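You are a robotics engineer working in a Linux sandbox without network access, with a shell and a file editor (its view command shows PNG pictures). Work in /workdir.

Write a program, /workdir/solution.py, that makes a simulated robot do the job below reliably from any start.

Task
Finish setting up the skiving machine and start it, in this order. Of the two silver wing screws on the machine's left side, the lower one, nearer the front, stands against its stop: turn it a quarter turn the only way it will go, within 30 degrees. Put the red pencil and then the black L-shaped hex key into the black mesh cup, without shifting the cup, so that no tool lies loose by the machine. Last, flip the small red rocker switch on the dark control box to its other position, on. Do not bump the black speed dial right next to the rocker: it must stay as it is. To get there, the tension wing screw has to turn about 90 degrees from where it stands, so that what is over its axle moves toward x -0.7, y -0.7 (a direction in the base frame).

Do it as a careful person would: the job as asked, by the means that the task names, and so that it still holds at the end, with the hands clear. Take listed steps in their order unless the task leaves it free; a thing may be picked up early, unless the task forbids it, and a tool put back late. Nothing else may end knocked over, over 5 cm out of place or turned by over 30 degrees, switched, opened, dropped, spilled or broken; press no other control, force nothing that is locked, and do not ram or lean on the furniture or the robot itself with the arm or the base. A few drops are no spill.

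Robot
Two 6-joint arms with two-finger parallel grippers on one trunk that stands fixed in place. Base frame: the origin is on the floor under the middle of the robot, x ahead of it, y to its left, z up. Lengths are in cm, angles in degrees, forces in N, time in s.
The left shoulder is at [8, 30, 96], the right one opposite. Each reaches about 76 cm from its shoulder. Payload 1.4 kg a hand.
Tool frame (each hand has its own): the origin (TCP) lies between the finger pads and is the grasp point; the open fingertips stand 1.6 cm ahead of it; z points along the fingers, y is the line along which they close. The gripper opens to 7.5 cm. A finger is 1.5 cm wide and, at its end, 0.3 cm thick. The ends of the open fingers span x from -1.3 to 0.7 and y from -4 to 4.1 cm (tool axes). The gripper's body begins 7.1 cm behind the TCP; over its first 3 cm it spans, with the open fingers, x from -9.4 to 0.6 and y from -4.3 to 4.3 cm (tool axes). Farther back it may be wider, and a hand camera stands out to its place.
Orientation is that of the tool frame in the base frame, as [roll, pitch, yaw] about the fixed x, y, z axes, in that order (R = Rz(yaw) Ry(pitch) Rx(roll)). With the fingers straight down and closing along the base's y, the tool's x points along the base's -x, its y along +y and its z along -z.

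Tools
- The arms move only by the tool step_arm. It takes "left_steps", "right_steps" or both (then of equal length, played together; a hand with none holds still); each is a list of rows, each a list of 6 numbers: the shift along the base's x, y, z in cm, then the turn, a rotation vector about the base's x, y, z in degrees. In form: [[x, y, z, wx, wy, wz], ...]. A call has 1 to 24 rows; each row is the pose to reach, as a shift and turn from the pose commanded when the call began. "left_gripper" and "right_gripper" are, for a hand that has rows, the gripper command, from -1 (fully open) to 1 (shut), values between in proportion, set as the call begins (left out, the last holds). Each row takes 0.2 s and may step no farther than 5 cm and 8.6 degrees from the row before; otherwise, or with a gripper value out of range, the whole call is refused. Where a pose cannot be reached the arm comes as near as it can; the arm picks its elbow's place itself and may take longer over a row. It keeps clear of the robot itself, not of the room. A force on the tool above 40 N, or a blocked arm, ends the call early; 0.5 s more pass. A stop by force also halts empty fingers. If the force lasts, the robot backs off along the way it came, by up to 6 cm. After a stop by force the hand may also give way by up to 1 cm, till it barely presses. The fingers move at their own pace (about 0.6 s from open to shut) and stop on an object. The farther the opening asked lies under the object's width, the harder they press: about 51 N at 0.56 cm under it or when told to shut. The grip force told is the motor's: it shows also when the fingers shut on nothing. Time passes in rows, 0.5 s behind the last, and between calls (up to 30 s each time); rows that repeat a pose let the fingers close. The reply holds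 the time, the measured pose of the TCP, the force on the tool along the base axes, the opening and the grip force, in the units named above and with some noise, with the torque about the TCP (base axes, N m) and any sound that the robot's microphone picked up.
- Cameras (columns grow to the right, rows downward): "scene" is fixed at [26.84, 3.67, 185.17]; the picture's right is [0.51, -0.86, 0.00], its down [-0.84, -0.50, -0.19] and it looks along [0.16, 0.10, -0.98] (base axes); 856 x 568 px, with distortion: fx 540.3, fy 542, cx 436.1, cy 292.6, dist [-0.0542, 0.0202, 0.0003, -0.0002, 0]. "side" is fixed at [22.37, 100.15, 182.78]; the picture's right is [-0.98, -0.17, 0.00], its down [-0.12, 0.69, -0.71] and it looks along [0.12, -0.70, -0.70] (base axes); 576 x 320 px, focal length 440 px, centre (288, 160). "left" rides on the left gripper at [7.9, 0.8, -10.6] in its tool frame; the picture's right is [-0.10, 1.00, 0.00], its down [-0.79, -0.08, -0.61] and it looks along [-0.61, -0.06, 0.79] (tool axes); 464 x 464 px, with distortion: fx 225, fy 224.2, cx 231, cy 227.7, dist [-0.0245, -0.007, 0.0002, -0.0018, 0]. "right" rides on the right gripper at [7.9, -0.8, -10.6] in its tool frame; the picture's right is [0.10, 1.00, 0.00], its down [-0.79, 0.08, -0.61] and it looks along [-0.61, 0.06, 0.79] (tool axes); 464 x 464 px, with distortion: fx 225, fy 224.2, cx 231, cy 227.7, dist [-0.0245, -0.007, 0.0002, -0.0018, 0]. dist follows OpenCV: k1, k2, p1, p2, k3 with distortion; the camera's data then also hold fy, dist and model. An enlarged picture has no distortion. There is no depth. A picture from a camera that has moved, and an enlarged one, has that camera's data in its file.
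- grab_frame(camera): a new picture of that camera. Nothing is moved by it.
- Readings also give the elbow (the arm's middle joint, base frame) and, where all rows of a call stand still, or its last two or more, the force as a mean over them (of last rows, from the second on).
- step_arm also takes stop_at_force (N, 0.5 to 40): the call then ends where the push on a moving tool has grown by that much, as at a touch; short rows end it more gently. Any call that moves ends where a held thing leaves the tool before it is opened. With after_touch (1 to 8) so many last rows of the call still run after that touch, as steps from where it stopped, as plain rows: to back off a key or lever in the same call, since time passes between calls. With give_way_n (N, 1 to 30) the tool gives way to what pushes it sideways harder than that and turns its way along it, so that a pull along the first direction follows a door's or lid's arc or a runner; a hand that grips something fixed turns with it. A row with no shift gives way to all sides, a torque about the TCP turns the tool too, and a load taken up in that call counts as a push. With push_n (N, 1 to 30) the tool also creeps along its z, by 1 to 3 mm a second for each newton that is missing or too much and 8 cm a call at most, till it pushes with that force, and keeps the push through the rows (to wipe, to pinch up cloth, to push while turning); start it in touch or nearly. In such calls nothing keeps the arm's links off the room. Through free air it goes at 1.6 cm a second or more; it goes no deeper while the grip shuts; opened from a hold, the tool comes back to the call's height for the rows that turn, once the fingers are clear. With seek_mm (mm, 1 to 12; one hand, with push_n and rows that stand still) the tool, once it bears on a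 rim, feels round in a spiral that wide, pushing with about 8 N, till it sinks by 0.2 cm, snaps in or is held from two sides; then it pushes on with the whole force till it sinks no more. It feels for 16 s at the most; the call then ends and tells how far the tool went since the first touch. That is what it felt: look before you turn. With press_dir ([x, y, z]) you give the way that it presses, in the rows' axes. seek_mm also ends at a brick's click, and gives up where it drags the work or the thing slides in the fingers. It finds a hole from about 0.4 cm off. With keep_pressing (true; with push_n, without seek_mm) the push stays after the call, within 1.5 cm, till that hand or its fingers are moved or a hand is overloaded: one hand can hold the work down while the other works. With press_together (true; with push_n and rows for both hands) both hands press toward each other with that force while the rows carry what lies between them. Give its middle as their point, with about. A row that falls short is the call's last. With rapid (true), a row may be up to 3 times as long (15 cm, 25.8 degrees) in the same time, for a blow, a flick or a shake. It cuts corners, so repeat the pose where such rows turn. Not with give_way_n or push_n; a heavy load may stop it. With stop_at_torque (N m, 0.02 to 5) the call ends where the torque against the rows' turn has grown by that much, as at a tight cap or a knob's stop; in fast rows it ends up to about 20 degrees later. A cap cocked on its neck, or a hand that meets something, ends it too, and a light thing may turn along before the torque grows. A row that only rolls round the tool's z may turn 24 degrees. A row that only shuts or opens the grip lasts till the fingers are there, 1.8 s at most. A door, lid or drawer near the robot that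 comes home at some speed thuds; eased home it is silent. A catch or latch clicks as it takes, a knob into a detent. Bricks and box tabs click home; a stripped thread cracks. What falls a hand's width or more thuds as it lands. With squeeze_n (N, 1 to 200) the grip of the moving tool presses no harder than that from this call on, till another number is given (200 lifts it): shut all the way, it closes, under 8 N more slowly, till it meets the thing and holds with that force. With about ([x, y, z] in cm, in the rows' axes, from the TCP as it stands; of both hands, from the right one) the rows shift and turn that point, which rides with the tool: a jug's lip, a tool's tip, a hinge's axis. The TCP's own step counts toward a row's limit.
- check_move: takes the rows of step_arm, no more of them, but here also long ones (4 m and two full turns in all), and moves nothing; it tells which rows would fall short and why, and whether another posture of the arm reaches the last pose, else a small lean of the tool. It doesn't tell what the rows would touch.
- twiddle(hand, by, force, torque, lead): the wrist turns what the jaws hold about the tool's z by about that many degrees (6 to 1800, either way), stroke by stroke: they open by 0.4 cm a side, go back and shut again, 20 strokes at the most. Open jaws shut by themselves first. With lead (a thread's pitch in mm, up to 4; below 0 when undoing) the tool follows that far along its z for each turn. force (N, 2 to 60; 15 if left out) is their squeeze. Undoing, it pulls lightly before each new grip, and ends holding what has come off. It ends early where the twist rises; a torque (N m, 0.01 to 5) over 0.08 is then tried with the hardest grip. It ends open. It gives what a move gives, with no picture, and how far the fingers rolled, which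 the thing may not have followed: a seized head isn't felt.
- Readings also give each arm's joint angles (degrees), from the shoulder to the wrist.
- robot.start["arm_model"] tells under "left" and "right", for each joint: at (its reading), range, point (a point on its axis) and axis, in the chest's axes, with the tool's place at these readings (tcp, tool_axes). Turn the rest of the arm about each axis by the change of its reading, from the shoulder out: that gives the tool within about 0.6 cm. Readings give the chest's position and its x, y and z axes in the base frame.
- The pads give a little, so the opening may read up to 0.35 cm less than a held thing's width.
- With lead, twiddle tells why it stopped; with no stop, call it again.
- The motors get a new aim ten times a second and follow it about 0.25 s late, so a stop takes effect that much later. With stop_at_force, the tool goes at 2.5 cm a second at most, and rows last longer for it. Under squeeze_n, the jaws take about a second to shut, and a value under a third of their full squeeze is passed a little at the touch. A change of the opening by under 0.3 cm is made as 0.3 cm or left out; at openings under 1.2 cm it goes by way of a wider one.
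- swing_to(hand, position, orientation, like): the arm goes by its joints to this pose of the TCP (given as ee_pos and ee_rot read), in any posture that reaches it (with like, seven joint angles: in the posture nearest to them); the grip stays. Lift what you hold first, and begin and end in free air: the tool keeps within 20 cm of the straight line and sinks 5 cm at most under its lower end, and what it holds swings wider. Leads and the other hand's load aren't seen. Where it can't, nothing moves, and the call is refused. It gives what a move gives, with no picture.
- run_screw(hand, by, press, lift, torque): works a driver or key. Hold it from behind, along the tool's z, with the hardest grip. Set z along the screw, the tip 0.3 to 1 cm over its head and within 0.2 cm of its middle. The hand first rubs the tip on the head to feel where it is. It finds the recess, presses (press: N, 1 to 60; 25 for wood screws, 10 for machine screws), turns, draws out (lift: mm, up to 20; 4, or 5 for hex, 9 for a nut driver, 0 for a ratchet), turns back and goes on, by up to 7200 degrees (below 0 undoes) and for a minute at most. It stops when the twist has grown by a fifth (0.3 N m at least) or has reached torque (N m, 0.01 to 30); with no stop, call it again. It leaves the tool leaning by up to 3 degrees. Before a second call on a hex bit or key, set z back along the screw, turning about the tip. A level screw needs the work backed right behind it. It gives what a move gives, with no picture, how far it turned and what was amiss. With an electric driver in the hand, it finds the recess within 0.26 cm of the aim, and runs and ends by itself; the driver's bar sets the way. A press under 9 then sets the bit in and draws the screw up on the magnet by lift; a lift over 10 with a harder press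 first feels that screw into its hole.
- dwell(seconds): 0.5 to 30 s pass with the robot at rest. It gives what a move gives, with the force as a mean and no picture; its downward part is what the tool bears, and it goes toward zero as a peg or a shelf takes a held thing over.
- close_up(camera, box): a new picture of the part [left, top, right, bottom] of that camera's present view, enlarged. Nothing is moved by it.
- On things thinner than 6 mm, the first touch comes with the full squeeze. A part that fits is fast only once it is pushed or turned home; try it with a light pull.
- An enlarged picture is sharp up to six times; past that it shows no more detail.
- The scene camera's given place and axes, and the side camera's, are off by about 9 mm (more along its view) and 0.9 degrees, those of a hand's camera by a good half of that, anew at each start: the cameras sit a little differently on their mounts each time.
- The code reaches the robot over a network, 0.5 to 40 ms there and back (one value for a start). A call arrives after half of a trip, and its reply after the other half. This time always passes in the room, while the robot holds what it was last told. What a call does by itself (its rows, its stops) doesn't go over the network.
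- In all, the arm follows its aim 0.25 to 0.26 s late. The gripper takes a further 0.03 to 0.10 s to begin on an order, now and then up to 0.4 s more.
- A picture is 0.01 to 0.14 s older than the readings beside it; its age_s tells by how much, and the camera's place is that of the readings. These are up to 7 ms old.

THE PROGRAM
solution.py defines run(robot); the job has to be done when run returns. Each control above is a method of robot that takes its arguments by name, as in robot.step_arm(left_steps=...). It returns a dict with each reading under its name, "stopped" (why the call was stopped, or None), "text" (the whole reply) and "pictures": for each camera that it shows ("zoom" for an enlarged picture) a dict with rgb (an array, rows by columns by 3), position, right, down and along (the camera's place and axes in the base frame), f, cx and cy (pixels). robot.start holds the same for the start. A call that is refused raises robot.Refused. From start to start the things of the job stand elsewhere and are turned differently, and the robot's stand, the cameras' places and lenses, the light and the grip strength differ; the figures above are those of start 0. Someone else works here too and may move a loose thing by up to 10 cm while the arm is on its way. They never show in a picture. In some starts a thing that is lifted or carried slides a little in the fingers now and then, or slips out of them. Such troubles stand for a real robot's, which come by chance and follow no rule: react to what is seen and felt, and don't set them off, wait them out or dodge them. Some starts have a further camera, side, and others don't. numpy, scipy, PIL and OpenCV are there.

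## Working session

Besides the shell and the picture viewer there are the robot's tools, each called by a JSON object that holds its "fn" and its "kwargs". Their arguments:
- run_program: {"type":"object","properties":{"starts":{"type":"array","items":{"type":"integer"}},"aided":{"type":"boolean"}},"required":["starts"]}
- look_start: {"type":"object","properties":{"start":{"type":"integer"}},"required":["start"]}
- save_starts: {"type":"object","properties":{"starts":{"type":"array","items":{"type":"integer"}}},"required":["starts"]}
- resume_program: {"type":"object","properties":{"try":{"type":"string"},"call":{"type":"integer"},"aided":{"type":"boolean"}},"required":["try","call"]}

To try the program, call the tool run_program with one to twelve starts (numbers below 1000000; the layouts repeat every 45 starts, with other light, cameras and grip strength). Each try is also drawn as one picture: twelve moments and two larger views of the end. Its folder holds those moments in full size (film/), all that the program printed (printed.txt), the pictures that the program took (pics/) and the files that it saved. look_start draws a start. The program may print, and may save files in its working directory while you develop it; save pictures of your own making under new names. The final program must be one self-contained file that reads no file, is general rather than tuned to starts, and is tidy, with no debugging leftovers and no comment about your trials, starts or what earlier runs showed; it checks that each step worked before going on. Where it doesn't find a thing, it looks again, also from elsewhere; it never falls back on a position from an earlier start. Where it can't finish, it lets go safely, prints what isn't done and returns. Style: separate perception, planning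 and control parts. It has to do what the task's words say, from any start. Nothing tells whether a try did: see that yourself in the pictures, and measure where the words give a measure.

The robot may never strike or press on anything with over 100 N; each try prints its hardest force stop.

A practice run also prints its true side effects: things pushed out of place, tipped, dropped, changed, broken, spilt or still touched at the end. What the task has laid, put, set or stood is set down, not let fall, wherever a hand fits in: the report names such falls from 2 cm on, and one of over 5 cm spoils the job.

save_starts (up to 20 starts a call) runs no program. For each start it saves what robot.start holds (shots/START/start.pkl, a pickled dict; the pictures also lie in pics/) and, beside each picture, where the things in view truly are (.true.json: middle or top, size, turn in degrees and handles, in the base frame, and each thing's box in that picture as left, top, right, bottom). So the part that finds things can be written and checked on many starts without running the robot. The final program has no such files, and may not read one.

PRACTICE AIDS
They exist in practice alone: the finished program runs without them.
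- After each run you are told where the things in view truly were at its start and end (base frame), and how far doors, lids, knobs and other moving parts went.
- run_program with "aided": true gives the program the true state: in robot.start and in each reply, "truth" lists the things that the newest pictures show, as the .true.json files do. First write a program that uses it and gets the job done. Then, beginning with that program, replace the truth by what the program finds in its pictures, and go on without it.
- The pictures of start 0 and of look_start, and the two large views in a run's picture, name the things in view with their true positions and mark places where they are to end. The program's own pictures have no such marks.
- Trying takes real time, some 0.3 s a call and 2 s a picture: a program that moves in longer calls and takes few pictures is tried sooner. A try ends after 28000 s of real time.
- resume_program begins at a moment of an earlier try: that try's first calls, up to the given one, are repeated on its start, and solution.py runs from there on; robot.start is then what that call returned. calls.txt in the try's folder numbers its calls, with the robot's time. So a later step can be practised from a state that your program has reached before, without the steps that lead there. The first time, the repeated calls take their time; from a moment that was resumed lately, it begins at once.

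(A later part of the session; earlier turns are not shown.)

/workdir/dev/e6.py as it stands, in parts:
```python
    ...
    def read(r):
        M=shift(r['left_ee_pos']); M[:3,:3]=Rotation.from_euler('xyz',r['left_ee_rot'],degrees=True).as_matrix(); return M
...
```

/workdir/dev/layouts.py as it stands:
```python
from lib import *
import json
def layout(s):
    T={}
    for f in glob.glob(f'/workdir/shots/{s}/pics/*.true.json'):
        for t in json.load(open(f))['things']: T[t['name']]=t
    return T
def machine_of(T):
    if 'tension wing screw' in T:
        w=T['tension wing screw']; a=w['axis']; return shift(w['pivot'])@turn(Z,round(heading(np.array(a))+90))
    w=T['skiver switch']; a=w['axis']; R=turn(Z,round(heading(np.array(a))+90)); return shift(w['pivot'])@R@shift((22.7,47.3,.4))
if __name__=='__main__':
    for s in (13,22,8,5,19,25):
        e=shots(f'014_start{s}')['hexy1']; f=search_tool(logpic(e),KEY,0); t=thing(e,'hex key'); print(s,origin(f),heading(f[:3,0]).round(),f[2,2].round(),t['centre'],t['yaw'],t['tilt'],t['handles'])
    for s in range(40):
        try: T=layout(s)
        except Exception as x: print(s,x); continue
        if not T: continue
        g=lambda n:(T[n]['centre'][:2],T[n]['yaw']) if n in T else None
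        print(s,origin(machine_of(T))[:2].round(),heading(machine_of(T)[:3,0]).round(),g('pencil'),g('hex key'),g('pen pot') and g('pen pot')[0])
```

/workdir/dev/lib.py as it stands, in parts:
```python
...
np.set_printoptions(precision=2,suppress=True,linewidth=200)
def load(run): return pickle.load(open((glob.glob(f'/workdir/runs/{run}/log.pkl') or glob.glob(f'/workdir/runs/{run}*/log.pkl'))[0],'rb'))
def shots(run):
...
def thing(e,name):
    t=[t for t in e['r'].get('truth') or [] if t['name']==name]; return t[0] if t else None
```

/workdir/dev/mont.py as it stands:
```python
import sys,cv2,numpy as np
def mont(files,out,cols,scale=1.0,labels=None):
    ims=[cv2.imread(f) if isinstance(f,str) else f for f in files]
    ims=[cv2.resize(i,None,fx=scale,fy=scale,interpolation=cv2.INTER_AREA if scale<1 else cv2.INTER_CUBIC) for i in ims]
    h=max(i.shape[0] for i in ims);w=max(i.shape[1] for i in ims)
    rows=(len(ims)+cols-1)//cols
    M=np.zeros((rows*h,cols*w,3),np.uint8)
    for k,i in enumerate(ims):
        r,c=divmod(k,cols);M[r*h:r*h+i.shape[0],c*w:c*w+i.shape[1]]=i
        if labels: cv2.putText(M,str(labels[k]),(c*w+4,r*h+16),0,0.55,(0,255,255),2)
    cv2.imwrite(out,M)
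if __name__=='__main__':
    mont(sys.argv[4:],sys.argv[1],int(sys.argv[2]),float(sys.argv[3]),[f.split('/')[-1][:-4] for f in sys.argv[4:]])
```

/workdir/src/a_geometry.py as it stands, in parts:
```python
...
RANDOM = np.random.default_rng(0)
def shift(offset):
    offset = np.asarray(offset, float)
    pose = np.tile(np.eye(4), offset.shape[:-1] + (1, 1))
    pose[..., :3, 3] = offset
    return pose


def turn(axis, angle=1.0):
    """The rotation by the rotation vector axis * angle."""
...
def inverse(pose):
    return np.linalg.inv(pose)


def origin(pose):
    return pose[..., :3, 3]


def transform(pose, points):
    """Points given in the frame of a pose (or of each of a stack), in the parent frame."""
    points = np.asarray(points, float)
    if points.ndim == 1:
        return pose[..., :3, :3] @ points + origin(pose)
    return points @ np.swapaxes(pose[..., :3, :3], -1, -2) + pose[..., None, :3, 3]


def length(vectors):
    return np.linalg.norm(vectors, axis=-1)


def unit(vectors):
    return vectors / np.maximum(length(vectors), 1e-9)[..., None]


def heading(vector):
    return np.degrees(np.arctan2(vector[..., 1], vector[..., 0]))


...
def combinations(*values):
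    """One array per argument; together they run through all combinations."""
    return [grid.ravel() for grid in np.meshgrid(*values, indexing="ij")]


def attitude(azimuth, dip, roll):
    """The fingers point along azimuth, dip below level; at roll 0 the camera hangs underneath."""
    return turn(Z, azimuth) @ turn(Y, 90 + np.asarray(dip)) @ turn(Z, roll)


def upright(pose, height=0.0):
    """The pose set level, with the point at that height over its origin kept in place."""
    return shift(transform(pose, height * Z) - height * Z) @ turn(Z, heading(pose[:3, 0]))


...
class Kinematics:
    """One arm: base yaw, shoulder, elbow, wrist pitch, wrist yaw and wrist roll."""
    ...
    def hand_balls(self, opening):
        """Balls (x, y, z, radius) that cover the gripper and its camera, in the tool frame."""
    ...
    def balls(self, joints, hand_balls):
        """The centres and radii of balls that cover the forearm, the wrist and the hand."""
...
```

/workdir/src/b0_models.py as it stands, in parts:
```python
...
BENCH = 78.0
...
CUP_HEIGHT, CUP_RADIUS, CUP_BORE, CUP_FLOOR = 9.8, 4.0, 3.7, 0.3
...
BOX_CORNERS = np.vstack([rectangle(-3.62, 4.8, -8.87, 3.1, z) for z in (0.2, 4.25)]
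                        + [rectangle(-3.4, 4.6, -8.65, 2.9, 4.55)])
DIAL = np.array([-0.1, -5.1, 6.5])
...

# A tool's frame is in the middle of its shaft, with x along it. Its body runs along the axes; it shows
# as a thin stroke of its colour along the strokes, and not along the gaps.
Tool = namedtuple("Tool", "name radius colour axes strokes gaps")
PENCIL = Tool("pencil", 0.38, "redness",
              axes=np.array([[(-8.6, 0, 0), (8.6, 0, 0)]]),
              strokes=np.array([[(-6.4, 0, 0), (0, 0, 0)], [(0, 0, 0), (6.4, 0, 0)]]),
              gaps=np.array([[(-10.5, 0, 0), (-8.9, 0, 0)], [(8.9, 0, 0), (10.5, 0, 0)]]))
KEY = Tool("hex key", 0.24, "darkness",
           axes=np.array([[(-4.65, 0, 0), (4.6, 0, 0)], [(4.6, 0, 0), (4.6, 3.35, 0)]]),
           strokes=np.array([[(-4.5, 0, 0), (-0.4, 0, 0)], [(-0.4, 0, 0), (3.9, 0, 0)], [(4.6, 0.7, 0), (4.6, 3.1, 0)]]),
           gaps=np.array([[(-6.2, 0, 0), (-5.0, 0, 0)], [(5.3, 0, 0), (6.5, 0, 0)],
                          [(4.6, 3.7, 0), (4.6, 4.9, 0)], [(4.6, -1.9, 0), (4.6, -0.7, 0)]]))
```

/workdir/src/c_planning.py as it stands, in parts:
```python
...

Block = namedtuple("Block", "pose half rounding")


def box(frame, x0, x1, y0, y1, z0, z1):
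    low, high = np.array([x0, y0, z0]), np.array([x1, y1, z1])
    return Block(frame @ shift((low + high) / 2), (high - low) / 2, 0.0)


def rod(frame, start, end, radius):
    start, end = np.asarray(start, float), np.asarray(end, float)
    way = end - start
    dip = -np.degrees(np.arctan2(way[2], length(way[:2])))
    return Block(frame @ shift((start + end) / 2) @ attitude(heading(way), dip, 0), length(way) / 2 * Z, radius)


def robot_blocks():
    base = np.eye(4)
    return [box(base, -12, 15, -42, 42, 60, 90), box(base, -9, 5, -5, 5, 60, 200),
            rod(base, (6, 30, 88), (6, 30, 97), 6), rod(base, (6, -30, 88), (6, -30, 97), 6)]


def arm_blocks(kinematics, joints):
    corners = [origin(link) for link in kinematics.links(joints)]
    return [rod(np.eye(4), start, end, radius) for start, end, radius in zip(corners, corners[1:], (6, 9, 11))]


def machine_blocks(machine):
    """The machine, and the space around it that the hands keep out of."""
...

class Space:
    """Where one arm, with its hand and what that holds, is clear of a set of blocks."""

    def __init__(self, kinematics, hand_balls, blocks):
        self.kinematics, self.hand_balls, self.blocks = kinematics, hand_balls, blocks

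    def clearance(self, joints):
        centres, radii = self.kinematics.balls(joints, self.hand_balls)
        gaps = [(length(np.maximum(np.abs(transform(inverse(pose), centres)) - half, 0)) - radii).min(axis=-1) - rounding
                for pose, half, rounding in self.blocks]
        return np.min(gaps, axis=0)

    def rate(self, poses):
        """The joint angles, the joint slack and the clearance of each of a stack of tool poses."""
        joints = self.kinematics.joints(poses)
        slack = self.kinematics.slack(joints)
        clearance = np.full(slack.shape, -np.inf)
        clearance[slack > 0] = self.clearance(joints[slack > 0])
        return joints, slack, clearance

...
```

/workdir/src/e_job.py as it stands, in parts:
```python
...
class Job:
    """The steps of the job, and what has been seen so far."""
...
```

```bash
cd /workdir; python3 - <<'E'
s=open('src/b0_models.py').read()
a=s.index("# A tool's frame")
s=s[:a]+'''# A tool's frame is in the middle of its shaft, with x along it. Its body runs along the axes; it shows
# as a thin stroke of its colour along the strokes, and not along the gaps. It is held at one of the
# holds (places on the shaft, the better first), and the far end goes into the cup.
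Tool = namedtuple("Tool", "name radius colour axes strokes gaps holds")
PENCIL = Tool("pencil", 0.38, "redness", holds=(-4.1, 4.1),
              axes=np.array([[(-8.6, 0, 0), (8.6, 0, 0)]]),
              strokes=np.array([[(-6.4, 0, 0), (0, 0, 0)], [(0, 0, 0), (6.4, 0, 0)]]),
              gaps=np.array([[(-10.5, 0, 0), (-8.9, 0, 0)], [(8.9, 0, 0), (10.5, 0, 0)]]))
KEY = Tool("hex key", 0.24, "darkness", holds=(-3.5, 2.8),
           axes=np.array([[(-4.65, 0, 0), (4.6, 0, 0)], [(4.6, 0, 0), (4.6, 3.35, 0)]]),
           strokes=np.array([[(-4.5, 0, 0), (-0.4, 0, 0)], [(-0.4, 0, 0), (3.9, 0, 0)], [(4.6, 0.7, 0), (4.6, 3.1, 0)]]),
           gaps=np.array([[(-6.2, 0, 0), (-5.0, 0, 0)], [(5.3, 0, 0), (6.5, 0, 0)],
                          [(4.6, 3.7, 0), (4.6, 4.9, 0)], [(4.6, -1.9, 0), (4.6, -0.7, 0)]]))
'''
open('src/b0_models.py','w').write(s)
s=open('src/c_planning.py').read()
s=s.replace('''Block = namedtuple("Block", "pose half rounding")
''','''# A block is a box grown by its rounding; with a ring, it is swept round its z axis at that radius.
Block = namedtuple("Block", "pose half rounding ring", defaults=(0.0, 0.0))
''').replace("(high - low) / 2, 0.0)","(high - low) / 2)")
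s=s.replace('''def robot_blocks():''','''def tube(frame, inner, outer, height):
    return Block(frame @ shift(height / 2 * Z), np.array([outer - inner, 0, height]) / 2, ring=(inner + outer) / 2)


def clearance_of(centres, radii, blocks):
    """The least gap between each set of balls and the blocks."""
    least = np.full(centres.shape[:-2], np.inf)
    for pose, half, rounding, ring in blocks:
        local = transform(inverse(pose), centres)
        if ring:
            local[..., 0], local[..., 1] = length(local[..., :2]) - ring, 0
        beyond = np.maximum(np.abs(local) - half, 0)
        distances = np.sqrt(np.einsum("...i,...i", beyond, beyond))
        least = np.minimum(least, (distances - radii).min(axis=-1) - rounding)
    return least


def robot_blocks():''')
a=s.index("        centres, radii = self.kinematics.balls"); b=s.index("    def rate(")
s=s[:a]+'''        return clearance_of(*self.kinematics.balls(joints, self.hand_balls), self.blocks)

'''+s[b:]
s=s.replace('''class Space:''','''def control_box_blocks(pose):
    (x0, y0, _), (x1, y1, top) = BOX_CORNERS.min(axis=0), BOX_CORNERS.max(axis=0)
    return [box(pose, x0, x1, y0, y1, 0, top), tube(pose @ shift(DIAL * (1, 1, 0)), 0, 1.9, DIAL[2] + 0.3)]


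def tool_blocks(tool, pose):
    return [rod(pose, *ends, tool.radius) for ends in tool.axes]


def tool_balls(tool, pose):
    """Balls (x, y, z, radius) along a tool, in the frame that its pose is given in."""
    ends = transform(pose, tool.axes)
    centres = np.vstack([np.linspace(a, b, int(length(b - a) / 0.7) + 2) for a, b in ends])
    return np.column_stack([centres, np.full(len(centres), tool.radius)])


class Space:''')
s+='''

FINGERTIP = np.array([0.0, 0.0, 1.5])
Grasp = namedtuple("Grasp", "hold tilt")
Insertion = namedtuple("Insertion", "pose rise cost")


def grasp_pose(tool, lying, grasp):
    """The fingertips on the bench astride a tool's shaft, pointing by the tilt toward its far end, on the camera's side."""
    level = upright(lying) @ shift((grasp.hold, 0, -tool.radius)) @ turn(Z, 180 * (grasp.hold > 0))
    return level @ turn(Y, -grasp.tilt) @ turn(X, 180) @ shift(-FINGERTIP)


def grasp_cost(space, pose):
    """How awkward it is to come down to a grasp; infinite where it cannot be done."""
    _, slack, clearance = space.rate(shift(np.outer((1.3, 3, 6, 9), Z)) @ pose)
    if slack.min() < 2 or clearance.min() < 0.7:
        return np.inf
    return max(12 - slack.min(), 0) / 10 + max(2.5 - clearance[1:].min(), 0)


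def plan_insertion(space, cup, contents, load, wished_lean):
    """The pose from which a held tool is let go in the cup, having come straight down by rise; or None.

    The load is the tool's balls in the hand's frame. The wished lean is a level
    vector, as long as the tool's top should lean that way in degrees.
    """
    far_end = load[np.argmax(length(load[:, :3] - FINGERTIP)), :3] - FINGERTIP
    tilt = np.degrees(np.arctan2(far_end[2], far_end[0]))
    outward = heading(origin(cup) - space.kinematics.base)
    means, spreads = np.array([outward, *wished_lean[:2], 0, 0, 0.9]), np.array([45, 12, 12, 1.2, 1.2, 0.6])

    def rate(values):
        azimuth, lean, aside, gap = values[:, 0], values[:, 1:3] @ (Y, -X), values[:, 3:5], values[:, 5]
        poses = turn(lean) @ attitude(azimuth, tilt, 0)
        centres = transform(poses, load[:, :3])
        lowest = centres[..., 2].min(axis=1)
        within = (centres[..., 2:] < lowest[:, None, None] + CUP_HEIGHT).astype(float)
        middle = (centres * within).sum(axis=1) / within.sum(axis=1)
        poses[:, :3, 3] = origin(cup) + np.column_stack([aside - middle[:, :2], CUP_FLOOR + load[0, 3] + gap - lowest])
        rise = CUP_HEIGHT + 2.0 - gap
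        way = shift(np.multiply.outer(np.outer((0, 0.15, 0.4, 1), rise), Z)) @ poses
        _, slack, hand_room = space.rate(way)
        lowered = shift(np.outer(np.arange(8), Z))[:, None] @ poses
        wall_room, contents_room = (clearance_of(transform(lowered, load[:, :3]), load[:, 3], blocks).min(axis=0)
                                    for blocks in ([tube(cup, CUP_BORE, CUP_RADIUS, CUP_HEIGHT)], contents))
        slack, hand_room = slack.min(axis=0), hand_room.min(axis=0)
        cost = (np.maximum(1.8 - wall_room, 0) ** 2 + np.maximum(2.0 - hand_room, 0) ** 2
                + 0.5 * np.maximum(1.2 - contents_room, 0) ** 2 + np.maximum(1 - slack / 15, 0) ** 2
                + 0.4 * (gap - 0.5) ** 2 + (length(values[:, 1:3] - wished_lean[:2]) / 20) ** 2)
        outside = length(aside) > CUP_BORE - 1
        cost[(slack < 2) | (np.minimum(wall_room, hand_room) < 0.4) | (gap < 0.3) | (gap > 3) | outside] = np.inf
        return poses, rise, cost

    values = means + spreads * RANDOM.normal(size=(400, 6))
    for scale in (0.4, 0.2):
        leaders = values[np.argsort(rate(values)[2])[:10]]
        values = np.repeat(leaders, 15, axis=0) + scale * spreads * RANDOM.normal(size=(150, 6))
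    poses, rises, costs = rate(values)
    best = np.argmin(costs)
    return Insertion(poses[best], rises[best], costs[best]) if np.isfinite(costs[best]) else None
'''
open('src/c_planning.py','w').write(s)
E
cat > dev/t13.py <<'E'
from layouts import *
K={h:Kinematics(h) for h in ('left','right')}; PARKED=Job.PARKED
def space(h,M,blocks,opening):
    o='right' if h=='left' else 'left'
    return Space(K[h],K[h].hand_balls(opening),robot_blocks()+arm_blocks(K[o],PARKED)+machine_blocks(M)+[box(np.eye(4),-100,150,-150,150,60,BENCH)]+blocks)
for s in map(int,sys.argv[1:]):
    T=layout(s)
    if not T: continue
    M=machine_of(T); B=M@shift((-22.7,-47.3,-5.3)); cup=shift([*T['pen pot']['centre'][:2],BENCH]); t0=time.time()
    near=min(K.values(),key=lambda k:length(k.base-origin(cup))); u=unit((origin(cup)-near.base)*(1,1,0)); w=np.cross(Z,u); w*=-np.sign(w@(origin(B)-origin(cup)))
    for tool in (PENCIL,KEY):
        t=T[tool.name]; lying=shift([*t['centre'][:2],BENCH+tool.radius])@turn(Z,t['yaw'])@shift((0,0,0) if tool is PENCIL else (-.1,-1.55,0))
        contents=[] if tool is PENCIL else [rod(cup,-3.3*w+.6*Z,-3.3*w+.6*Z+17.2*(.6*w+.8*Z),.38)]
        blocks=control_box_blocks(B)+[tube(cup,CUP_BORE,CUP_RADIUS,CUP_HEIGHT)]+contents; out=[]
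        for h in K:
            for hold in tool.holds:
                best=None
                for tilt in (30,20,10,0):
                    g=grasp_pose(tool,lying,Grasp(hold,tilt)); c=grasp_cost(space(h,M,blocks,3.5),g)
                    if np.isfinite(c):
                        I=plan_insertion(space(h,M,blocks,2.5),cup,contents,tool_balls(tool,inverse(g)@lying),15*w if tool is PENCIL else 0*w)
                        best=f'{h[0]}{hold:+.0f}/{tilt}:{c:.1f}+{I.cost if I else np.inf:.1f}'; break
                out.append(best or '-')
        print(s,tool.name[:3],'  '.join(out),end=' | ')
    print(round(time.time()-t0,1),flush=True)
E
cd dev; python3 t13.py $(seq 0 19) > /tmp/a.txt 2>&1 & cd /workdir/dev; python3 t13.py $(seq 20 39) > /tmp/b.txt 2>&1; wait; cat /tmp/a.txt /tmp/b.txt
```

```text
0 pen -  l+4/20:0.3+0.0  -  r+4/30:0.0+0.0 | 0 hex -  l+3/0:0.2+inf  -  - | 0.5
1 pen -  l+4/20:0.2+0.0  -  - | 1 hex -  -  -  - | 0.2
2 pen l-4/30:0.0+0.1  l+4/30:0.0+0.2  -  - | 2 hex -  l+3/30:0.0+1.7  -  - | 0.4
3 pen l-4/30:0.8+0.0  l+4/30:0.0+0.0  -  - | 3 hex -  -  r-4/30:0.0+1.8  r+3/30:0.1+1.3 | 0.8
4 pen l-4/30:0.0+0.0  l+4/10:1.7+0.0  -  - | 4 hex -  l+3/30:0.9+2.4  -  r+3/20:2.0+2.1 | 0.7
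5 pen l-4/30:0.0+0.0  -  -  - | 5 hex l-4/30:0.0+2.0  l+3/30:1.4+2.3  -  - | 0.7
6 pen -  l+4/10:0.0+0.0  -  - | 6 hex -  -  -  - | 0.3
7 pen l-4/30:0.0+0.0  l+4/20:0.0+0.0  -  - | 7 hex -  l+3/30:1.4+2.7  -  - | 1.1
8 pen -  -  -  - | 8 hex -  -  -  r+3/20:0.0+2.4 | 0.3
9 pen -  l+4/10:0.0+0.0  -  r+4/30:0.0+0.0 | 9 hex -  -  -  - | 0.5
10 pen l-4/30:0.0+0.0  l+4/20:0.4+0.0  -  - | 10 hex -  l+3/30:0.0+2.5  -  r+3/10:0.0+4.3 | 1.1
11 pen -  l+4/20:0.0+0.0  -  - | 11 hex l-4/30:0.9+1.8  -  -  - | 0.6
13 pen l-4/20:0.6+0.0  -  r-4/30:0.4+0.0  - | 13 hex l-4/30:0.0+2.4  -  r-4/10:0.1+2.5  - | 0.7
14 pen -  l+4/30:0.0+0.0  -  - | 14 hex l-4/30:0.0+1.9  l+3/30:0.4+1.7  -  - | 0.6
15 pen l-4/30:0.0+0.0  l+4/0:0.8+0.0  r-4/0:0.0+0.0  - | 15 hex -  -  -  r+3/30:1.1+1.9 | 0.7
16 pen l-4/30:1.5+0.0  l+4/30:0.0+0.0  -  - | 16 hex -  -  r-4/30:0.0+2.0  r+3/10:0.3+3.6 | 0.8
17 pen l-4/30:0.0+0.0  -  -  - | 17 hex l-4/30:0.0+1.3  l+3/0:1.3+inf  -  - | 0.5
18 pen l-4/10:0.0+0.0  -  r-4/30:0.0+0.0  - | 18 hex l-4/30:0.0+1.9  l+3/20:0.1+2.3  r-4/0:0.3+3.8  - | 1.0
19 pen l-4/10:0.0+0.0  l+4/30:0.7+0.0  -  r+4/0:0.8+0.1 | 19 hex -  l+3/30:0.0+3.9  -  r+3/20:0.0+2.3 | 0.7
20 pen l-4/30:0.2+0.0  l+4/0:0.1+0.0  -  r+4/30:0.9+0.0 | 20 hex -  -  r-4/30:0.5+1.6  r+3/30:0.9+1.8 | 1.3
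21 pen l-4/30:0.0+0.0  l+4/30:0.0+0.0  -  - | 21 hex l-4/0:0.6+3.7  -  r-4/0:0.8+4.8  - | 0.9
22 pen -  l+4/30:0.5+0.0  -  - | 22 hex -  l+3/30:0.0+2.0  -  - | 0.6
23 pen -  -  -  r+4/0:0.8+0.1 | 23 hex -  -  -  - | 0.2
24 pen l-4/30:0.6+0.0  -  -  - | 24 hex l-4/0:0.9+4.0  l+3/0:0.6+inf  r-4/20:0.9+1.7  - | 0.7
25 pen l-4/30:1.0+0.1  l+4/30:0.0+0.1  -  - | 25 hex l-4/30:0.0+1.8  l+3/20:0.4+2.3  r-4/0:0.0+3.4  - | 0.7
26 pen l-4/30:0.0+0.0  l+4/20:1.5+0.0  -  - | 26 hex -  -  -  - | 0.4
27 pen l-4/30:0.0+0.0  l+4/10:0.9+0.1  -  - | 27 hex l-4/0:0.2+inf  l+3/30:0.9+1.5  -  r+3/10:0.0+3.7 | 0.8
28 pen l-4/30:0.0+0.0  -  -  - | 28 hex -  -  r-4/30:0.0+2.1  r+3/20:0.7+2.4 | 0.5
29 pen -  l+4/30:0.0+0.0  -  - | 29 hex -  -  r-4/30:1.6+1.4  r+3/20:0.8+2.6 | 0.5
30 pen l-4/30:0.0+0.0  l+4/10:0.0+0.0  -  - | 30 hex -  l+3/10:0.1+3.0  r-4/0:0.9+4.7  r+3/30:0.0+2.6 | 0.8
31 pen l-4/30:0.0+0.0  -  -  - | 31 hex l-4/30:0.1+1.7  -  -  - | 0.4
32 pen l-4/20:0.0+0.0  l+4/0:1.7+0.0  -  - | 32 hex -  l+3/0:0.4+inf  -  r+3/0:0.4+inf | 0.6
33 pen l-4/10:0.0+0.0  l+4/0:0.7+0.0  -  - | 33 hex l-4/30:0.1+1.4  l+3/20:0.6+2.2  -  - | 0.8
34 pen -  l+4/0:0.0+0.3  r-4/30:0.0+0.0  r+4/0:0.3+0.1 | 34 hex -  -  r-4/20:0.5+2.4  - | 0.6
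35 pen -  l+4/20:0.4+0.0  -  - | 35 hex -  -  -  - | 0.2
36 pen l-4/10:0.4+0.0  -  r-4/30:0.0+0.0  - | 36 hex -  l+3/10:0.0+inf  -  - | 0.6
37 pen l-4/30:0.7+0.0  l+4/20:1.2+0.0  -  - | 37 hex -  l+3/30:0.9+1.4  -  - | 0.6
38 pen l-4/30:0.6+0.0  l+4/30:0.1+0.0  -  - | 38 hex -  -  -  - | 0.4
39 pen -  l+4/10:0.6+0.0  r-4/30:1.2+0.0  - | 39 hex -  -  -  r+3/20:0.2+2.4 | 0.5
```

```bash
cd /workdir; python3 - <<'E'
s=open('src/b0_models.py').read()
s=s.replace('''It is held at one of the
# holds (places on the shaft, the better first), and the far end goes into the cup.''','''A hold is a place (x, y) and
# the way that the hand's camera faces; the cup holds leave a long end free on the camera's side.''')
s=s.replace('"name radius colour axes strokes gaps holds"','"name radius colour axes strokes gaps cup_holds other_holds"')
s=s.replace('''"redness", holds=(-4.1, 4.1),''','''"redness",''').replace('''"darkness", holds=(-3.5, 2.8),''','''"darkness",''')
s=s.replace('''[(8.9, 0, 0), (10.5, 0, 0)]]))''','''[(8.9, 0, 0), (10.5, 0, 0)]]),
              cup_holds=[(-4.1, 0, 0), (4.1, 0, 180)],
              other_holds=list(itertools.product((0, -3, 3, -6, 6), [0], (0, 180))))''')
s=s.replace('''[(4.6, -1.9, 0), (4.6, -0.7, 0)]]))''','''[(4.6, -1.9, 0), (4.6, -0.7, 0)]]),
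           cup_holds=[(-3.5, 0, 0)],
           other_holds=[*itertools.product((0, 2.2, -3.5), [0], (0, 180)), (4.6, 2.4, 90), (4.6, 2.4, -90)])''')
open('src/b0_models.py','w').write(s)
s=open('src/c_planning.py').read()
a=s.index('Grasp = named'); b=s.index('def plan_insertion')
s=s[:a]+'''Insertion = namedtuple("Insertion", "pose rise cost")


def grasp_pose(tool, lying, hold, tilt):
    """The fingertips on the bench astride a tool, pointing by tilt toward the camera's side."""
    x, y, facing = hold
    level = shift(transform(lying, (x, y, 0)) - tool.radius * Z) @ turn(Z, heading(lying[..., :3, 0]) + facing)
    return level @ turn(Y, -np.asarray(tilt)) @ turn(X, 180) @ shift(-FINGERTIP)


def grasp_costs(space, poses):
    """How awkward it is to come down to each of the grasps; infinite where it cannot be done."""
    _, slack, clearance = space.rate(shift(np.outer((1.3, 3, 6, 9), Z))[:, None] @ poses)
    costs = np.maximum(1 - slack.min(axis=0) / 15, 0) ** 2 + np.maximum(2.5 - clearance[1:].min(axis=0), 0) ** 2
    return np.where((slack.min(axis=0) > 2) & (clearance.min(axis=0) > 0.7), costs, np.inf)


'''+s[b:]
open('src/c_planning.py','w').write(s)
E
cat > dev/t13.py <<'E'
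from layouts import *
K={h:Kinematics(h) for h in ('left','right')}; PARKED=Job.PARKED
def space(h,M,blocks,opening):
    o='right' if h=='left' else 'left'
    return Space(K[h],K[h].hand_balls(opening),robot_blocks()+arm_blocks(K[o],PARKED)+machine_blocks(M)+[box(np.eye(4),-100,150,-150,150,60,BENCH)]+blocks)
for s in map(int,sys.argv[1:]):
    T=layout(s)
    if not T: continue
    M=machine_of(T); B=M@shift((-22.7,-47.3,-5.3)); cup=shift([*T['pen pot']['centre'][:2],BENCH]); t0=time.time()
    near=min(K.values(),key=lambda k:length(k.base-origin(cup))); u=unit((origin(cup)-near.base)*(1,1,0)); w=np.cross(Z,u); w*=-np.sign(w@(origin(B)-origin(cup)))
    for tool in (PENCIL,KEY):
        t=T[tool.name]; lying=shift([*t['centre'][:2],BENCH+tool.radius])@turn(Z,t['yaw'])@shift((0,0,0) if tool is PENCIL else (-.1,-1.55,0))
        contents=[] if tool is PENCIL else [rod(cup,-3.3*w+.6*Z,-3.3*w+.6*Z+17.2*(.6*w+.8*Z),.38)]
        blocks=control_box_blocks(B)+[tube(cup,CUP_BORE,CUP_RADIUS,CUP_HEIGHT)]+contents; direct=[]; other=[]
        for h in K:
            sp=space(h,M,blocks,3.5)
            for hold in tool.cup_holds:
                tilts=np.arange(30,-21,-10); g=grasp_pose(tool,lying,hold,tilts); c=grasp_costs(sp,g)
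                for i in np.flatnonzero(np.isfinite(c)):
                    I=plan_insertion(space(h,M,blocks,2.5),cup,contents,tool_balls(tool,inverse(g[i])@lying),15*w if tool is PENCIL else 0*w)
                    if I: direct.append((c[i]+I.cost,f'{h[0]}{hold[0]:+.0f}/{tilts[i]}:{c[i]:.1f}+{I.cost:.1f}'))
            for hold in tool.other_holds:
                tilts=np.arange(20,-31,-10); c=grasp_costs(sp,grasp_pose(tool,lying,hold,tilts))
                other+=[(c[i],f'{h[0]}{hold}/{tilts[i]}:{c[i]:.1f}') for i in np.flatnonzero(np.isfinite(c))]
        print(s,tool.name[:3],min(direct)[1] if direct else '---',len(other),min(other)[1] if other else 'NONE',end=' | ')
    print(round(time.time()-t0,1),flush=True)
E
cd dev; python3 t13.py $(seq 0 19) > /tmp/a.txt 2>&1 & cd /workdir/dev; python3 t13.py $(seq 20 39) > /tmp/b.txt 2>&1; wait; cat /tmp/a.txt /tmp/b.txt
```

```text
0 pen r+4/30:0.0+0.0 38 l(-3, 0, 180)/-10:0.0 | 0 hex --- 30 l(-3.5, 0, 180)/-10:0.0 | 1.2
1 pen l+4/10:0.0+0.0 42 l(-3, 0, 180)/0:0.0 | 1 hex --- 6 l(4.6, 2.4, -90)/0:0.0 | 0.8
2 pen l+4/0:0.0+0.0 72 l(-3, 0, 0)/-10:0.0 | 2 hex l-4/-10:0.0+6.9 49 l(-3.5, 0, 0)/-20:0.0 | 2.3
3 pen l+4/20:0.0+0.0 63 l(-3, 0, 0)/-10:0.0 | 3 hex r-4/30:0.0+1.5 41 l(-3.5, 0, 0)/-20:0.0 | 2.5
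4 pen l-4/30:0.0+0.0 63 l(-3, 0, 0)/-10:0.0 | 4 hex --- 8 l(4.6, 2.4, 90)/-30:0.0 | 1.4
5 pen l-4/20:0.0+0.0 13 l(-3, 0, 0)/0:0.0 | 5 hex l-4/30:0.0+2.2 59 l(-3.5, 0, 0)/-10:0.0 | 1.6
6 pen l+4/10:0.0+0.0 31 l(-3, 0, 180)/-10:0.0 | 6 hex --- 22 l(-3.5, 0, 180)/0:0.0 | 0.5
7 pen l-4/30:0.0+0.0 50 l(-3, 0, 0)/10:0.0 | 7 hex --- 4 l(4.6, 2.4, 90)/-30:0.0 | 1.2
8 pen r+4/-10:0.0+0.2 27 l(-3, 0, 180)/-30:0.0 | 8 hex --- 13 r(0, 0, 180)/0:0.0 | 0.3
9 pen r+4/20:0.0+0.0 58 l(-3, 0, 180)/-10:0.0 | 9 hex --- 6 l(4.6, 2.4, -90)/0:0.0 | 1.3
10 pen l-4/20:0.0+0.0 56 l(-3, 0, 180)/-10:0.0 | 10 hex --- 30 l(-3.5, 0, 180)/10:0.0 | 1.5
11 pen l+4/10:0.0+0.0 17 l(-3, 0, 180)/0:0.0 | 11 hex l-4/20:0.0+2.3 24 l(-3.5, 0, 0)/-10:0.0 | 1.5
13 pen l-4/10:0.0+0.0 30 l(-3, 0, 0)/-10:0.0 | 13 hex r-4/10:0.1+2.3 28 l(-3.5, 0, 0)/0:0.0 | 1.9
14 pen l+4/20:0.0+0.0 19 l(-3, 0, 180)/0:0.0 | 14 hex l-4/20:0.0+1.7 43 l(-3.5, 0, 0)/20:0.0 | 1.7
15 pen l-4/10:0.0+0.0 64 l(-3, 0, 0)/20:0.0 | 15 hex --- 5 r(4.6, 2.4, -90)/0:0.0 | 1.5
16 pen l+4/20:0.0+0.0 67 l(-3, 0, 0)/-10:0.0 | 16 hex r-4/20:0.0+1.5 35 l(-3.5, 0, 180)/-10:0.0 | 2.7
17 pen l-4/20:0.0+0.0 15 l(-3, 0, 0)/0:0.0 | 17 hex l-4/30:0.0+1.8 44 l(-3.5, 0, 0)/-10:0.0 | 2.1
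18 pen r-4/30:0.0+0.0 60 l(-3, 0, 0)/-10:0.0 | 18 hex l-4/30:0.0+1.9 44 l(-3.5, 0, 180)/-10:0.0 | 3.3
19 pen l-4/10:0.0+0.1 51 l(-3, 0, 0)/-10:0.0 | 19 hex --- 20 l(2.2, 0, 180)/20:0.0 | 1.3
20 pen l-4/30:0.1+0.0 39 l(-3, 0, 180)/-10:0.0 | 20 hex r-4/30:0.3+1.8 35 l(-3.5, 0, 0)/-10:0.0 | 1.5
21 pen l+4/10:0.0+0.0 57 l(-3, 0, 0)/-10:0.0 | 21 hex l-4/0:0.4+3.4 29 l(-3.5, 0, 0)/-10:0.0 | 2.5
22 pen l+4/20:0.0+0.0 16 l(-3, 0, 180)/0:0.0 | 22 hex --- 11 l(0, 0, 180)/0:0.0 | 0.8
23 pen r+4/-10:0.0+0.2 49 r(-3, 0, 180)/-10:0.0 | 23 hex --- 1 r(4.6, 2.4, -90)/0:2.6 | 0.7
24 pen r-4/-10:0.0+0.2 27 l(-3, 0, 180)/-30:0.0 | 24 hex r-4/10:0.0+2.4 45 l(-3.5, 0, 0)/-20:0.0 | 1.8
25 pen l+4/20:0.0+0.0 67 l(-3, 0, 0)/-10:0.0 | 25 hex l-4/30:0.0+1.7 63 l(-3.5, 0, 0)/-10:0.0 | 3.0
26 pen l-4/30:0.0+0.0 70 l(-3, 0, 0)/-10:0.0 | 26 hex --- 8 r(2.2, 0, 0)/0:0.0 | 1.5
27 pen l-4/30:0.0+0.0 50 l(-3, 0, 180)/-10:0.0 | 27 hex --- 34 l(-3.5, 0, 0)/-10:0.0 | 1.7
28 pen l-4/20:0.0+0.0 42 l(-3, 0, 0)/20:0.0 | 28 hex r-4/30:0.0+1.7 42 l(-3.5, 0, 0)/-20:0.0 | 2.0
29 pen l+4/20:0.0+0.0 52 l(-3, 0, 0)/-20:0.0 | 29 hex r-4/10:0.2+2.8 57 l(-3.5, 0, 0)/-10:0.0 | 1.9
30 pen l-4/10:0.0+0.0 43 l(-3, 0, 0)/20:0.0 | 30 hex r-4/0:0.7+3.6 54 l(-3.5, 0, 180)/-10:0.0 | 2.4
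31 pen l-4/0:0.0+0.0 13 l(-3, 0, 0)/0:0.0 | 31 hex l-4/30:0.1+1.4 25 l(-3.5, 0, 0)/-10:0.0 | 2.1
32 pen l-4/20:0.0+0.0 36 l(-3, 0, 0)/-10:0.0 | 32 hex --- 29 l(-3.5, 0, 180)/0:0.0 | 1.1
33 pen l-4/0:0.0+0.0 36 l(-3, 0, 0)/-10:0.0 | 33 hex l-4/30:0.1+1.4 35 l(-3.5, 0, 180)/-10:0.0 | 1.4
34 pen r-4/30:0.0+0.0 73 l(-3, 0, 180)/-10:0.0 | 34 hex r-4/20:0.3+2.7 33 l(-3.5, 0, 180)/-10:0.0 | 2.2
35 pen l+4/10:0.0+0.0 28 l(-3, 0, 180)/-10:0.0 | 35 hex --- 20 l(-3.5, 0, 180)/0:0.0 | 0.9
36 pen r-4/20:0.0+0.0 57 l(-3, 0, 0)/-10:0.0 | 36 hex r-4/-10:2.0+6.1 41 l(-3.5, 0, 180)/0:0.0 | 2.0
37 pen l-4/10:0.0+0.0 41 l(-3, 0, 0)/-10:0.0 | 37 hex --- 33 l(-3.5, 0, 0)/-20:0.0 | 2.7
38 pen l-4/20:0.0+0.0 60 l(-3, 0, 0)/-10:0.0 | 38 hex --- 0 NONE | 1.7
39 pen r-4/10:0.0+0.0 58 l(-3, 0, 180)/-10:0.0 | 39 hex --- 16 l(4.6, 2.4, 90)/0:0.0 | 2.0
```

```bash
cd /workdir; python3 - <<'E'
import sys; sys.path.insert(0,'dev')
from lib import *
for run in sorted(glob.glob('runs/*')):
    try: L=pickle.load(open(run+'/log.pkl','rb'))
    except Exception as x: continue
    if not isinstance(L,list): continue
    for i,e in enumerate(L):
        if isinstance(e,dict) and e.get('r',{}).get('stopped'):
            print(run,i,e['r']['stopped'],'|',e['r']['text'][:300].replace('\n',' / '))
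for s in (5,19,25):
    L=load(f'014_start{s}'); last=None; r=None
    for i,e in enumerate(L):
        if 'r' not in e: continue
        if 'pic' not in e: r=e['r']
        t=thing(e,'pen pot')
        if t and 'pic' in e and r:
            c=np.array(t['centre'])
            if last is not None and (length(c-last)>.3 or e['tag']): print(s,i,e['tag'],r['t'],c,[round(length(np.array(r[h+'_ee_pos'])-c)) for h in ('left','right')])
            last=c
E
cat runs/014_start5/calls.txt | tail -5
```

```text
runs/007_start4 38 stopped in row 10 (left hand): the force on the tool changed by as much as was asked; the commanded pose now lies on the row's line, as far along as the tool got | t: 50.6 / left_ee_pos: [38.07, 27.97, 79.58] / left_ee_rot: [179.8, 0.2, -179.9] / left_force: [-2.6, 0.2, 0.0] / left_wrist_torque: [0.04, -0.02, 0.05] / left_grip_width: 0.0 / left_grip_force: 36.4 / left_joint angles: [3.2, 32.0, 0.0, 107.6, 40.3, 90.2, 3.4] / left_elbow: [22.0, 29.09, 118.4] / right_ee_pos: [39.7
5 34 t0 49.4 [48.5 -0.4 82.9] [57, 29]
5 36 t1 52.0 [48.5 -0.4 82.9] [57, 28]
5 38 t2 55.0 [48.5 -0.4 82.9] [57, 38]
5 41 t3 63.0 [48.5 -0.4 82.9] [26, 56]
5 43 t4 65.8 [48.5 -0.4 82.9] [42, 56]
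5 45 t5 68.4 [48.5 -0.4 82.9] [31, 56]
5 47 penl0 71.5 [48.5 -0.4 82.9] [37, 56]
5 49 penl1 75.3 [48.5 -0.4 82.9] [39, 56]
5 51 hexy0 79.2 [48.5 -0.4 82.9] [21, 56]
5 53 hexy1 82.4 [48.5 -0.4 82.9] [23, 56]
5 56 pent0 91.2 [48.5 -0.4 82.9] [57, 18]
5 58 pent1 95.8 [47.5 -7.2 82.9] [61, 13]
19 35 t0 69.1 [ 30.6 -22.3  82.9] [73, 23]
19 37 t1 71.2 [ 30.6 -22.3  82.9] [73, 18]
19 39 t2 74.2 [ 30.6 -22.3  82.9] [73, 20]
19 42 t3 81.0 [ 30.6 -22.3  82.9] [38, 41]
19 44 t4 83.8 [ 30.6 -22.3  82.9] [57, 41]
19 46 t5 86.4 [ 30.6 -22.3  82.9] [48, 41]
19 48 penl0 88.8 [ 30.6 -22.3  82.9] [32, 41]
19 50 penl1 91.3 [ 30.6 -22.3  82.9] [29, 41]
19 53 hexy0 100.5 [ 29.1 -15.5  82.9] [67, 13]
19 55 hexy1 103.5 [ 28.9 -15.   82.9] [66, 15]
19 57 pent0 105.7 [ 28.9 -15.   82.9] [66, 16]
19 59 pent1 107.9 [ 28.9 -15.   82.9] [66, 10]
25 34 t0 48.9 [ 48.  -16.5  82.9] [69, 25]
25 36 t1 51.9 [ 48.  -16.5  82.9] [69, 29]
25 38 t2 54.8 [ 48.  -16.5  82.9] [69, 29]
25 41 t3 62.8 [ 48.  -16.5  82.9] [38, 46]
25 43 t4 65.6 [ 48.  -16.5  82.9] [56, 46]
25 45 t5 68.2 [ 48.  -16.5  82.9] [44, 46]
25 47 penl0 70.5 [ 48.  -16.5  82.9] [33, 46]
25 49 penl1 72.9 [ 48.  -16.5  82.9] [30, 46]
25 52 hexy0 81.4 [ 48.  -16.5  82.9] [68, 20]
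25 54 hexy1 85.4 [ 48.  -16.5  82.9] [68, 24]
25 56 pent0 88.2 [ 48.  -16.5  82.9] [68, 17]
25 58 pent1 91.8 [ 57.2 -18.5  82.9] [73, 15]
54 87.1 s step_arm
55 91.2 s step_arm
56 91.2 s close_up
57 95.8 s step_arm
58 95.8 s close_up
```

```bash
cd /workdir; python3 - <<'E'
s=open('src/c_planning.py').read()
a=s.index('FINGERTIP ='); b=s.index('def plan_insertion')
s=s[:a]+'''FINGERTIP = np.array([0.0, 0.0, 1.5])

# A grip is a hold (x, y, facing) and three angles of the hand: its tilt toward the camera's side,
# its skew to the tool, which the closing fingers take out, and its lean about the tool.
Insertion = namedtuple("Insertion", "pose rise cost")


def grips_for(holds, tilts, skews=(0, -14, 14, -28, 28), leans=(0, -10, 10)):
    index, *angles = combinations(np.arange(len(holds)), tilts, skews, leans)
    return np.column_stack([np.array(holds, float)[index], *angles])


def grasp_poses(tool, lying, grips, skewed=True):
    """The hand's poses with the fingertips on the bench, astride a lying tool."""
    x, y, facing, tilt, skew, lean = np.moveaxis(grips, -1, 0)
    spot = origin(lying @ shift(np.stack([x, y, 0 * x], axis=-1))) - tool.radius * Z
    level = shift(spot) @ turn(Z, heading(lying[..., :3, 0]) + facing + skew * skewed)
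    return level @ turn(X, lean) @ turn(Y, -tilt) @ turn(X, 180) @ shift(-FINGERTIP)


def held_pose(tool, lying, grip):
    """Where a tool lies in the hand once the fingers have closed on it."""
    return inverse(grasp_poses(tool, lying, grip, skewed=False)) @ lying


def grasp_costs(space, tool, lying, grips):
    """How awkward it is to come down on a lying tool with each of the grips; infinite where it cannot be done."""
    poses = grasp_poses(tool, lying, grips)
    _, slack, clearance = space.rate(np.array([shift(height * Z) @ poses for height in (1.4, 3.2, 6, 10)]))
    costs = (np.maximum(1 - slack.min(axis=0) / 15, 0) ** 2 + np.maximum(2.5 - clearance[1:].min(axis=0), 0) ** 2
             + (grips[..., 4] / 25) ** 2 + (grips[..., 5] / 9) ** 2)
    return np.where((slack.min(axis=0) > 2) & (clearance.min(axis=0) > 0.6), costs, np.inf)


'''+s[b:]
open('src/c_planning.py','w').write(s)
E
cat > dev/t13.py <<'E'
from layouts import *
K={h:Kinematics(h) for h in ('left','right')}; PARKED=Job.PARKED
def space(h,M,blocks,opening):
    o='right' if h=='left' else 'left'
    return Space(K[h],K[h].hand_balls(opening),robot_blocks()+arm_blocks(K[o],PARKED)+machine_blocks(M)+[box(np.eye(4),-100,150,-150,150,60,BENCH)]+blocks)
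for s in map(int,sys.argv[1:]):
    T=layout(s)
    if not T: continue
    M=machine_of(T); B=M@shift((-22.7,-47.3,-5.3)); cup=shift([*T['pen pot']['centre'][:2],BENCH]); t0=time.time()
    if s==19: cup=shift((28.9,-15,BENCH))
    near=min(K.values(),key=lambda k:length(k.base-origin(cup))); u=unit((origin(cup)-near.base)*(1,1,0)); w=np.cross(Z,u); w*=-np.sign(w@(origin(B)-origin(cup)))
    for tool in (KEY,):
        t=T[tool.name]; lying=shift([*t['centre'][:2],BENCH+tool.radius])@turn(Z,t['yaw'])@shift((0,0,0) if tool is PENCIL else (-.1,-1.55,0))
        contents=[] if tool is PENCIL else [rod(cup,-3.3*w+.6*Z,-3.3*w+.6*Z+17.2*(.6*w+.8*Z),.38)]
        blocks=control_box_blocks(B)+[tube(cup,CUP_BORE,CUP_RADIUS,CUP_HEIGHT)]+contents; direct=[]; other=[]
        for h in K:
            sp=space(h,M,blocks,3.0)
            for tilt in (30,20,10,0):
                G=grips_for(tool.cup_holds,[tilt]); c=grasp_costs(sp,tool,lying,G); i=c.argmin()
                if np.isfinite(c[i]):
                    I=plan_insertion(space(h,M,blocks,2.5),cup,contents,tool_balls(tool,held_pose(tool,lying,G[i])),15*w if tool is PENCIL else 0*w)
                    if I: direct.append((c[i]+I.cost,f'{h[0]}{G[i,3:]}:{c[i]:.1f}+{I.cost:.1f}'))
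            G=grips_for(tool.other_holds,np.arange(20,-31,-10)); c=grasp_costs(sp,tool,lying,G)
            other+=[(c[i],f'{h[0]}{G[i]}:{c[i]:.1f}') for i in np.flatnonzero(np.isfinite(c))]
        print(s,tool.name[:3],min(direct)[1] if direct else '---',len(other),min(other)[1] if other else 'NONE',end=' | ')
    print(round(time.time()-t0,1),flush=True)
E
cd dev; python3 t13.py 0 1 2 4 6 7 8 9 10 15 19 > /tmp/a.txt 2>&1 & cd /workdir/dev; python3 t13.py 21 22 23 26 27 30 32 35 36 37 38 39 > /tmp/b.txt 2>&1; wait; cat /tmp/a.txt /tmp/b.txt
```

```text
0 hex r[ 30. -14.   0.]:0.4+1.3 598 l[  0.   0. 180. -10.   0.   0.]:0.0 | 2.4
1 hex l[ 30. -14.   0.]:0.4+3.1 164 l[  4.6   2.4 -90.    0.    0.    0. ]:0.0 | 1.4
2 hex l[20. 14. 10.]:1.7+1.9 602 l[  0.   0.   0. -20.   0.   0.]:0.0 | 1.1
4 hex --- 197 l[  4.6   2.4  90.  -30.    0.    0. ]:0.0 | 0.4
6 hex --- 307 l[  4.6   2.4  90.  -10.    0.    0. ]:0.0 | 0.3
7 hex --- 177 l[  4.6   2.4  90.  -30.    0.    0. ]:0.0 | 0.4
8 hex --- 257 r[  0.   0. 180.   0.   0.   0.]:0.0 | 0.3
9 hex l[ 30. -28.   0.]:1.3+3.2 245 l[  4.6   2.4 -90.    0.    0.    0. ]:0.0 | 0.9
10 hex --- 447 l[  0.   0. 180.   0.   0.   0.]:0.0 | 0.3
15 hex r[ 20. -28. -10.]:4.6+1.9 162 r[  4.6   2.4 -90.    0.    0.    0. ]:0.0 | 0.6
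19 hex --- 11 r[  4.6   2.4 -90.   20.  -28.    0. ]:1.3 | 0.3
21 hex l[0. 0. 0.]:0.4+4.4 410 l[  0.   0.   0. -10.   0.   0.]:0.0 | 1.0
22 hex --- 228 l[  0.   0. 180.   0.   0.   0.]:0.0 | 0.4
23 hex r[ 30. -28.   0.]:3.1+1.7 43 r[  4.6   2.4 -90.    0.   28.    0. ]:1.5 | 1.1
26 hex --- 132 r[2.2 0.  0.  0.  0.  0. ]:0.0 | 0.4
27 hex r[30. 14.  0.]:0.9+1.9 556 l[  0.   0.   0. -10.   0.   0.]:0.0 | 1.8
30 hex r[20. 28.  0.]:1.4+2.6 669 l[  0.   0. 180.   0.   0.   0.]:0.0 | 1.3
32 hex --- 435 l[  0.   0. 180.   0.   0.   0.]:0.0 | 0.5
35 hex r[  0. -28. -10.]:4.9+4.8 302 l[  4.6   2.4 -90.   10.    0.    0. ]:0.0 | 0.6
36 hex l[ 30. -28.   0.]:1.4+2.4 519 l[  0.   0. 180.   0.   0.   0.]:0.0 | 1.6
37 hex l[10. 28. 10.]:2.5+2.3 567 l[  0.   0.   0. -10.   0.   0.]:0.0 | 1.2
38 hex l[ 30. -28.   0.]:1.3+2.2 126 l[ -3.5   0.    0.   20.  -28.    0. ]:1.6 | 1.6
39 hex r[30. 28. 10.]:2.9+1.5 295 l[ 4.6  2.4 90.   0.   0.   0. ]:0.0 | 1.4
```

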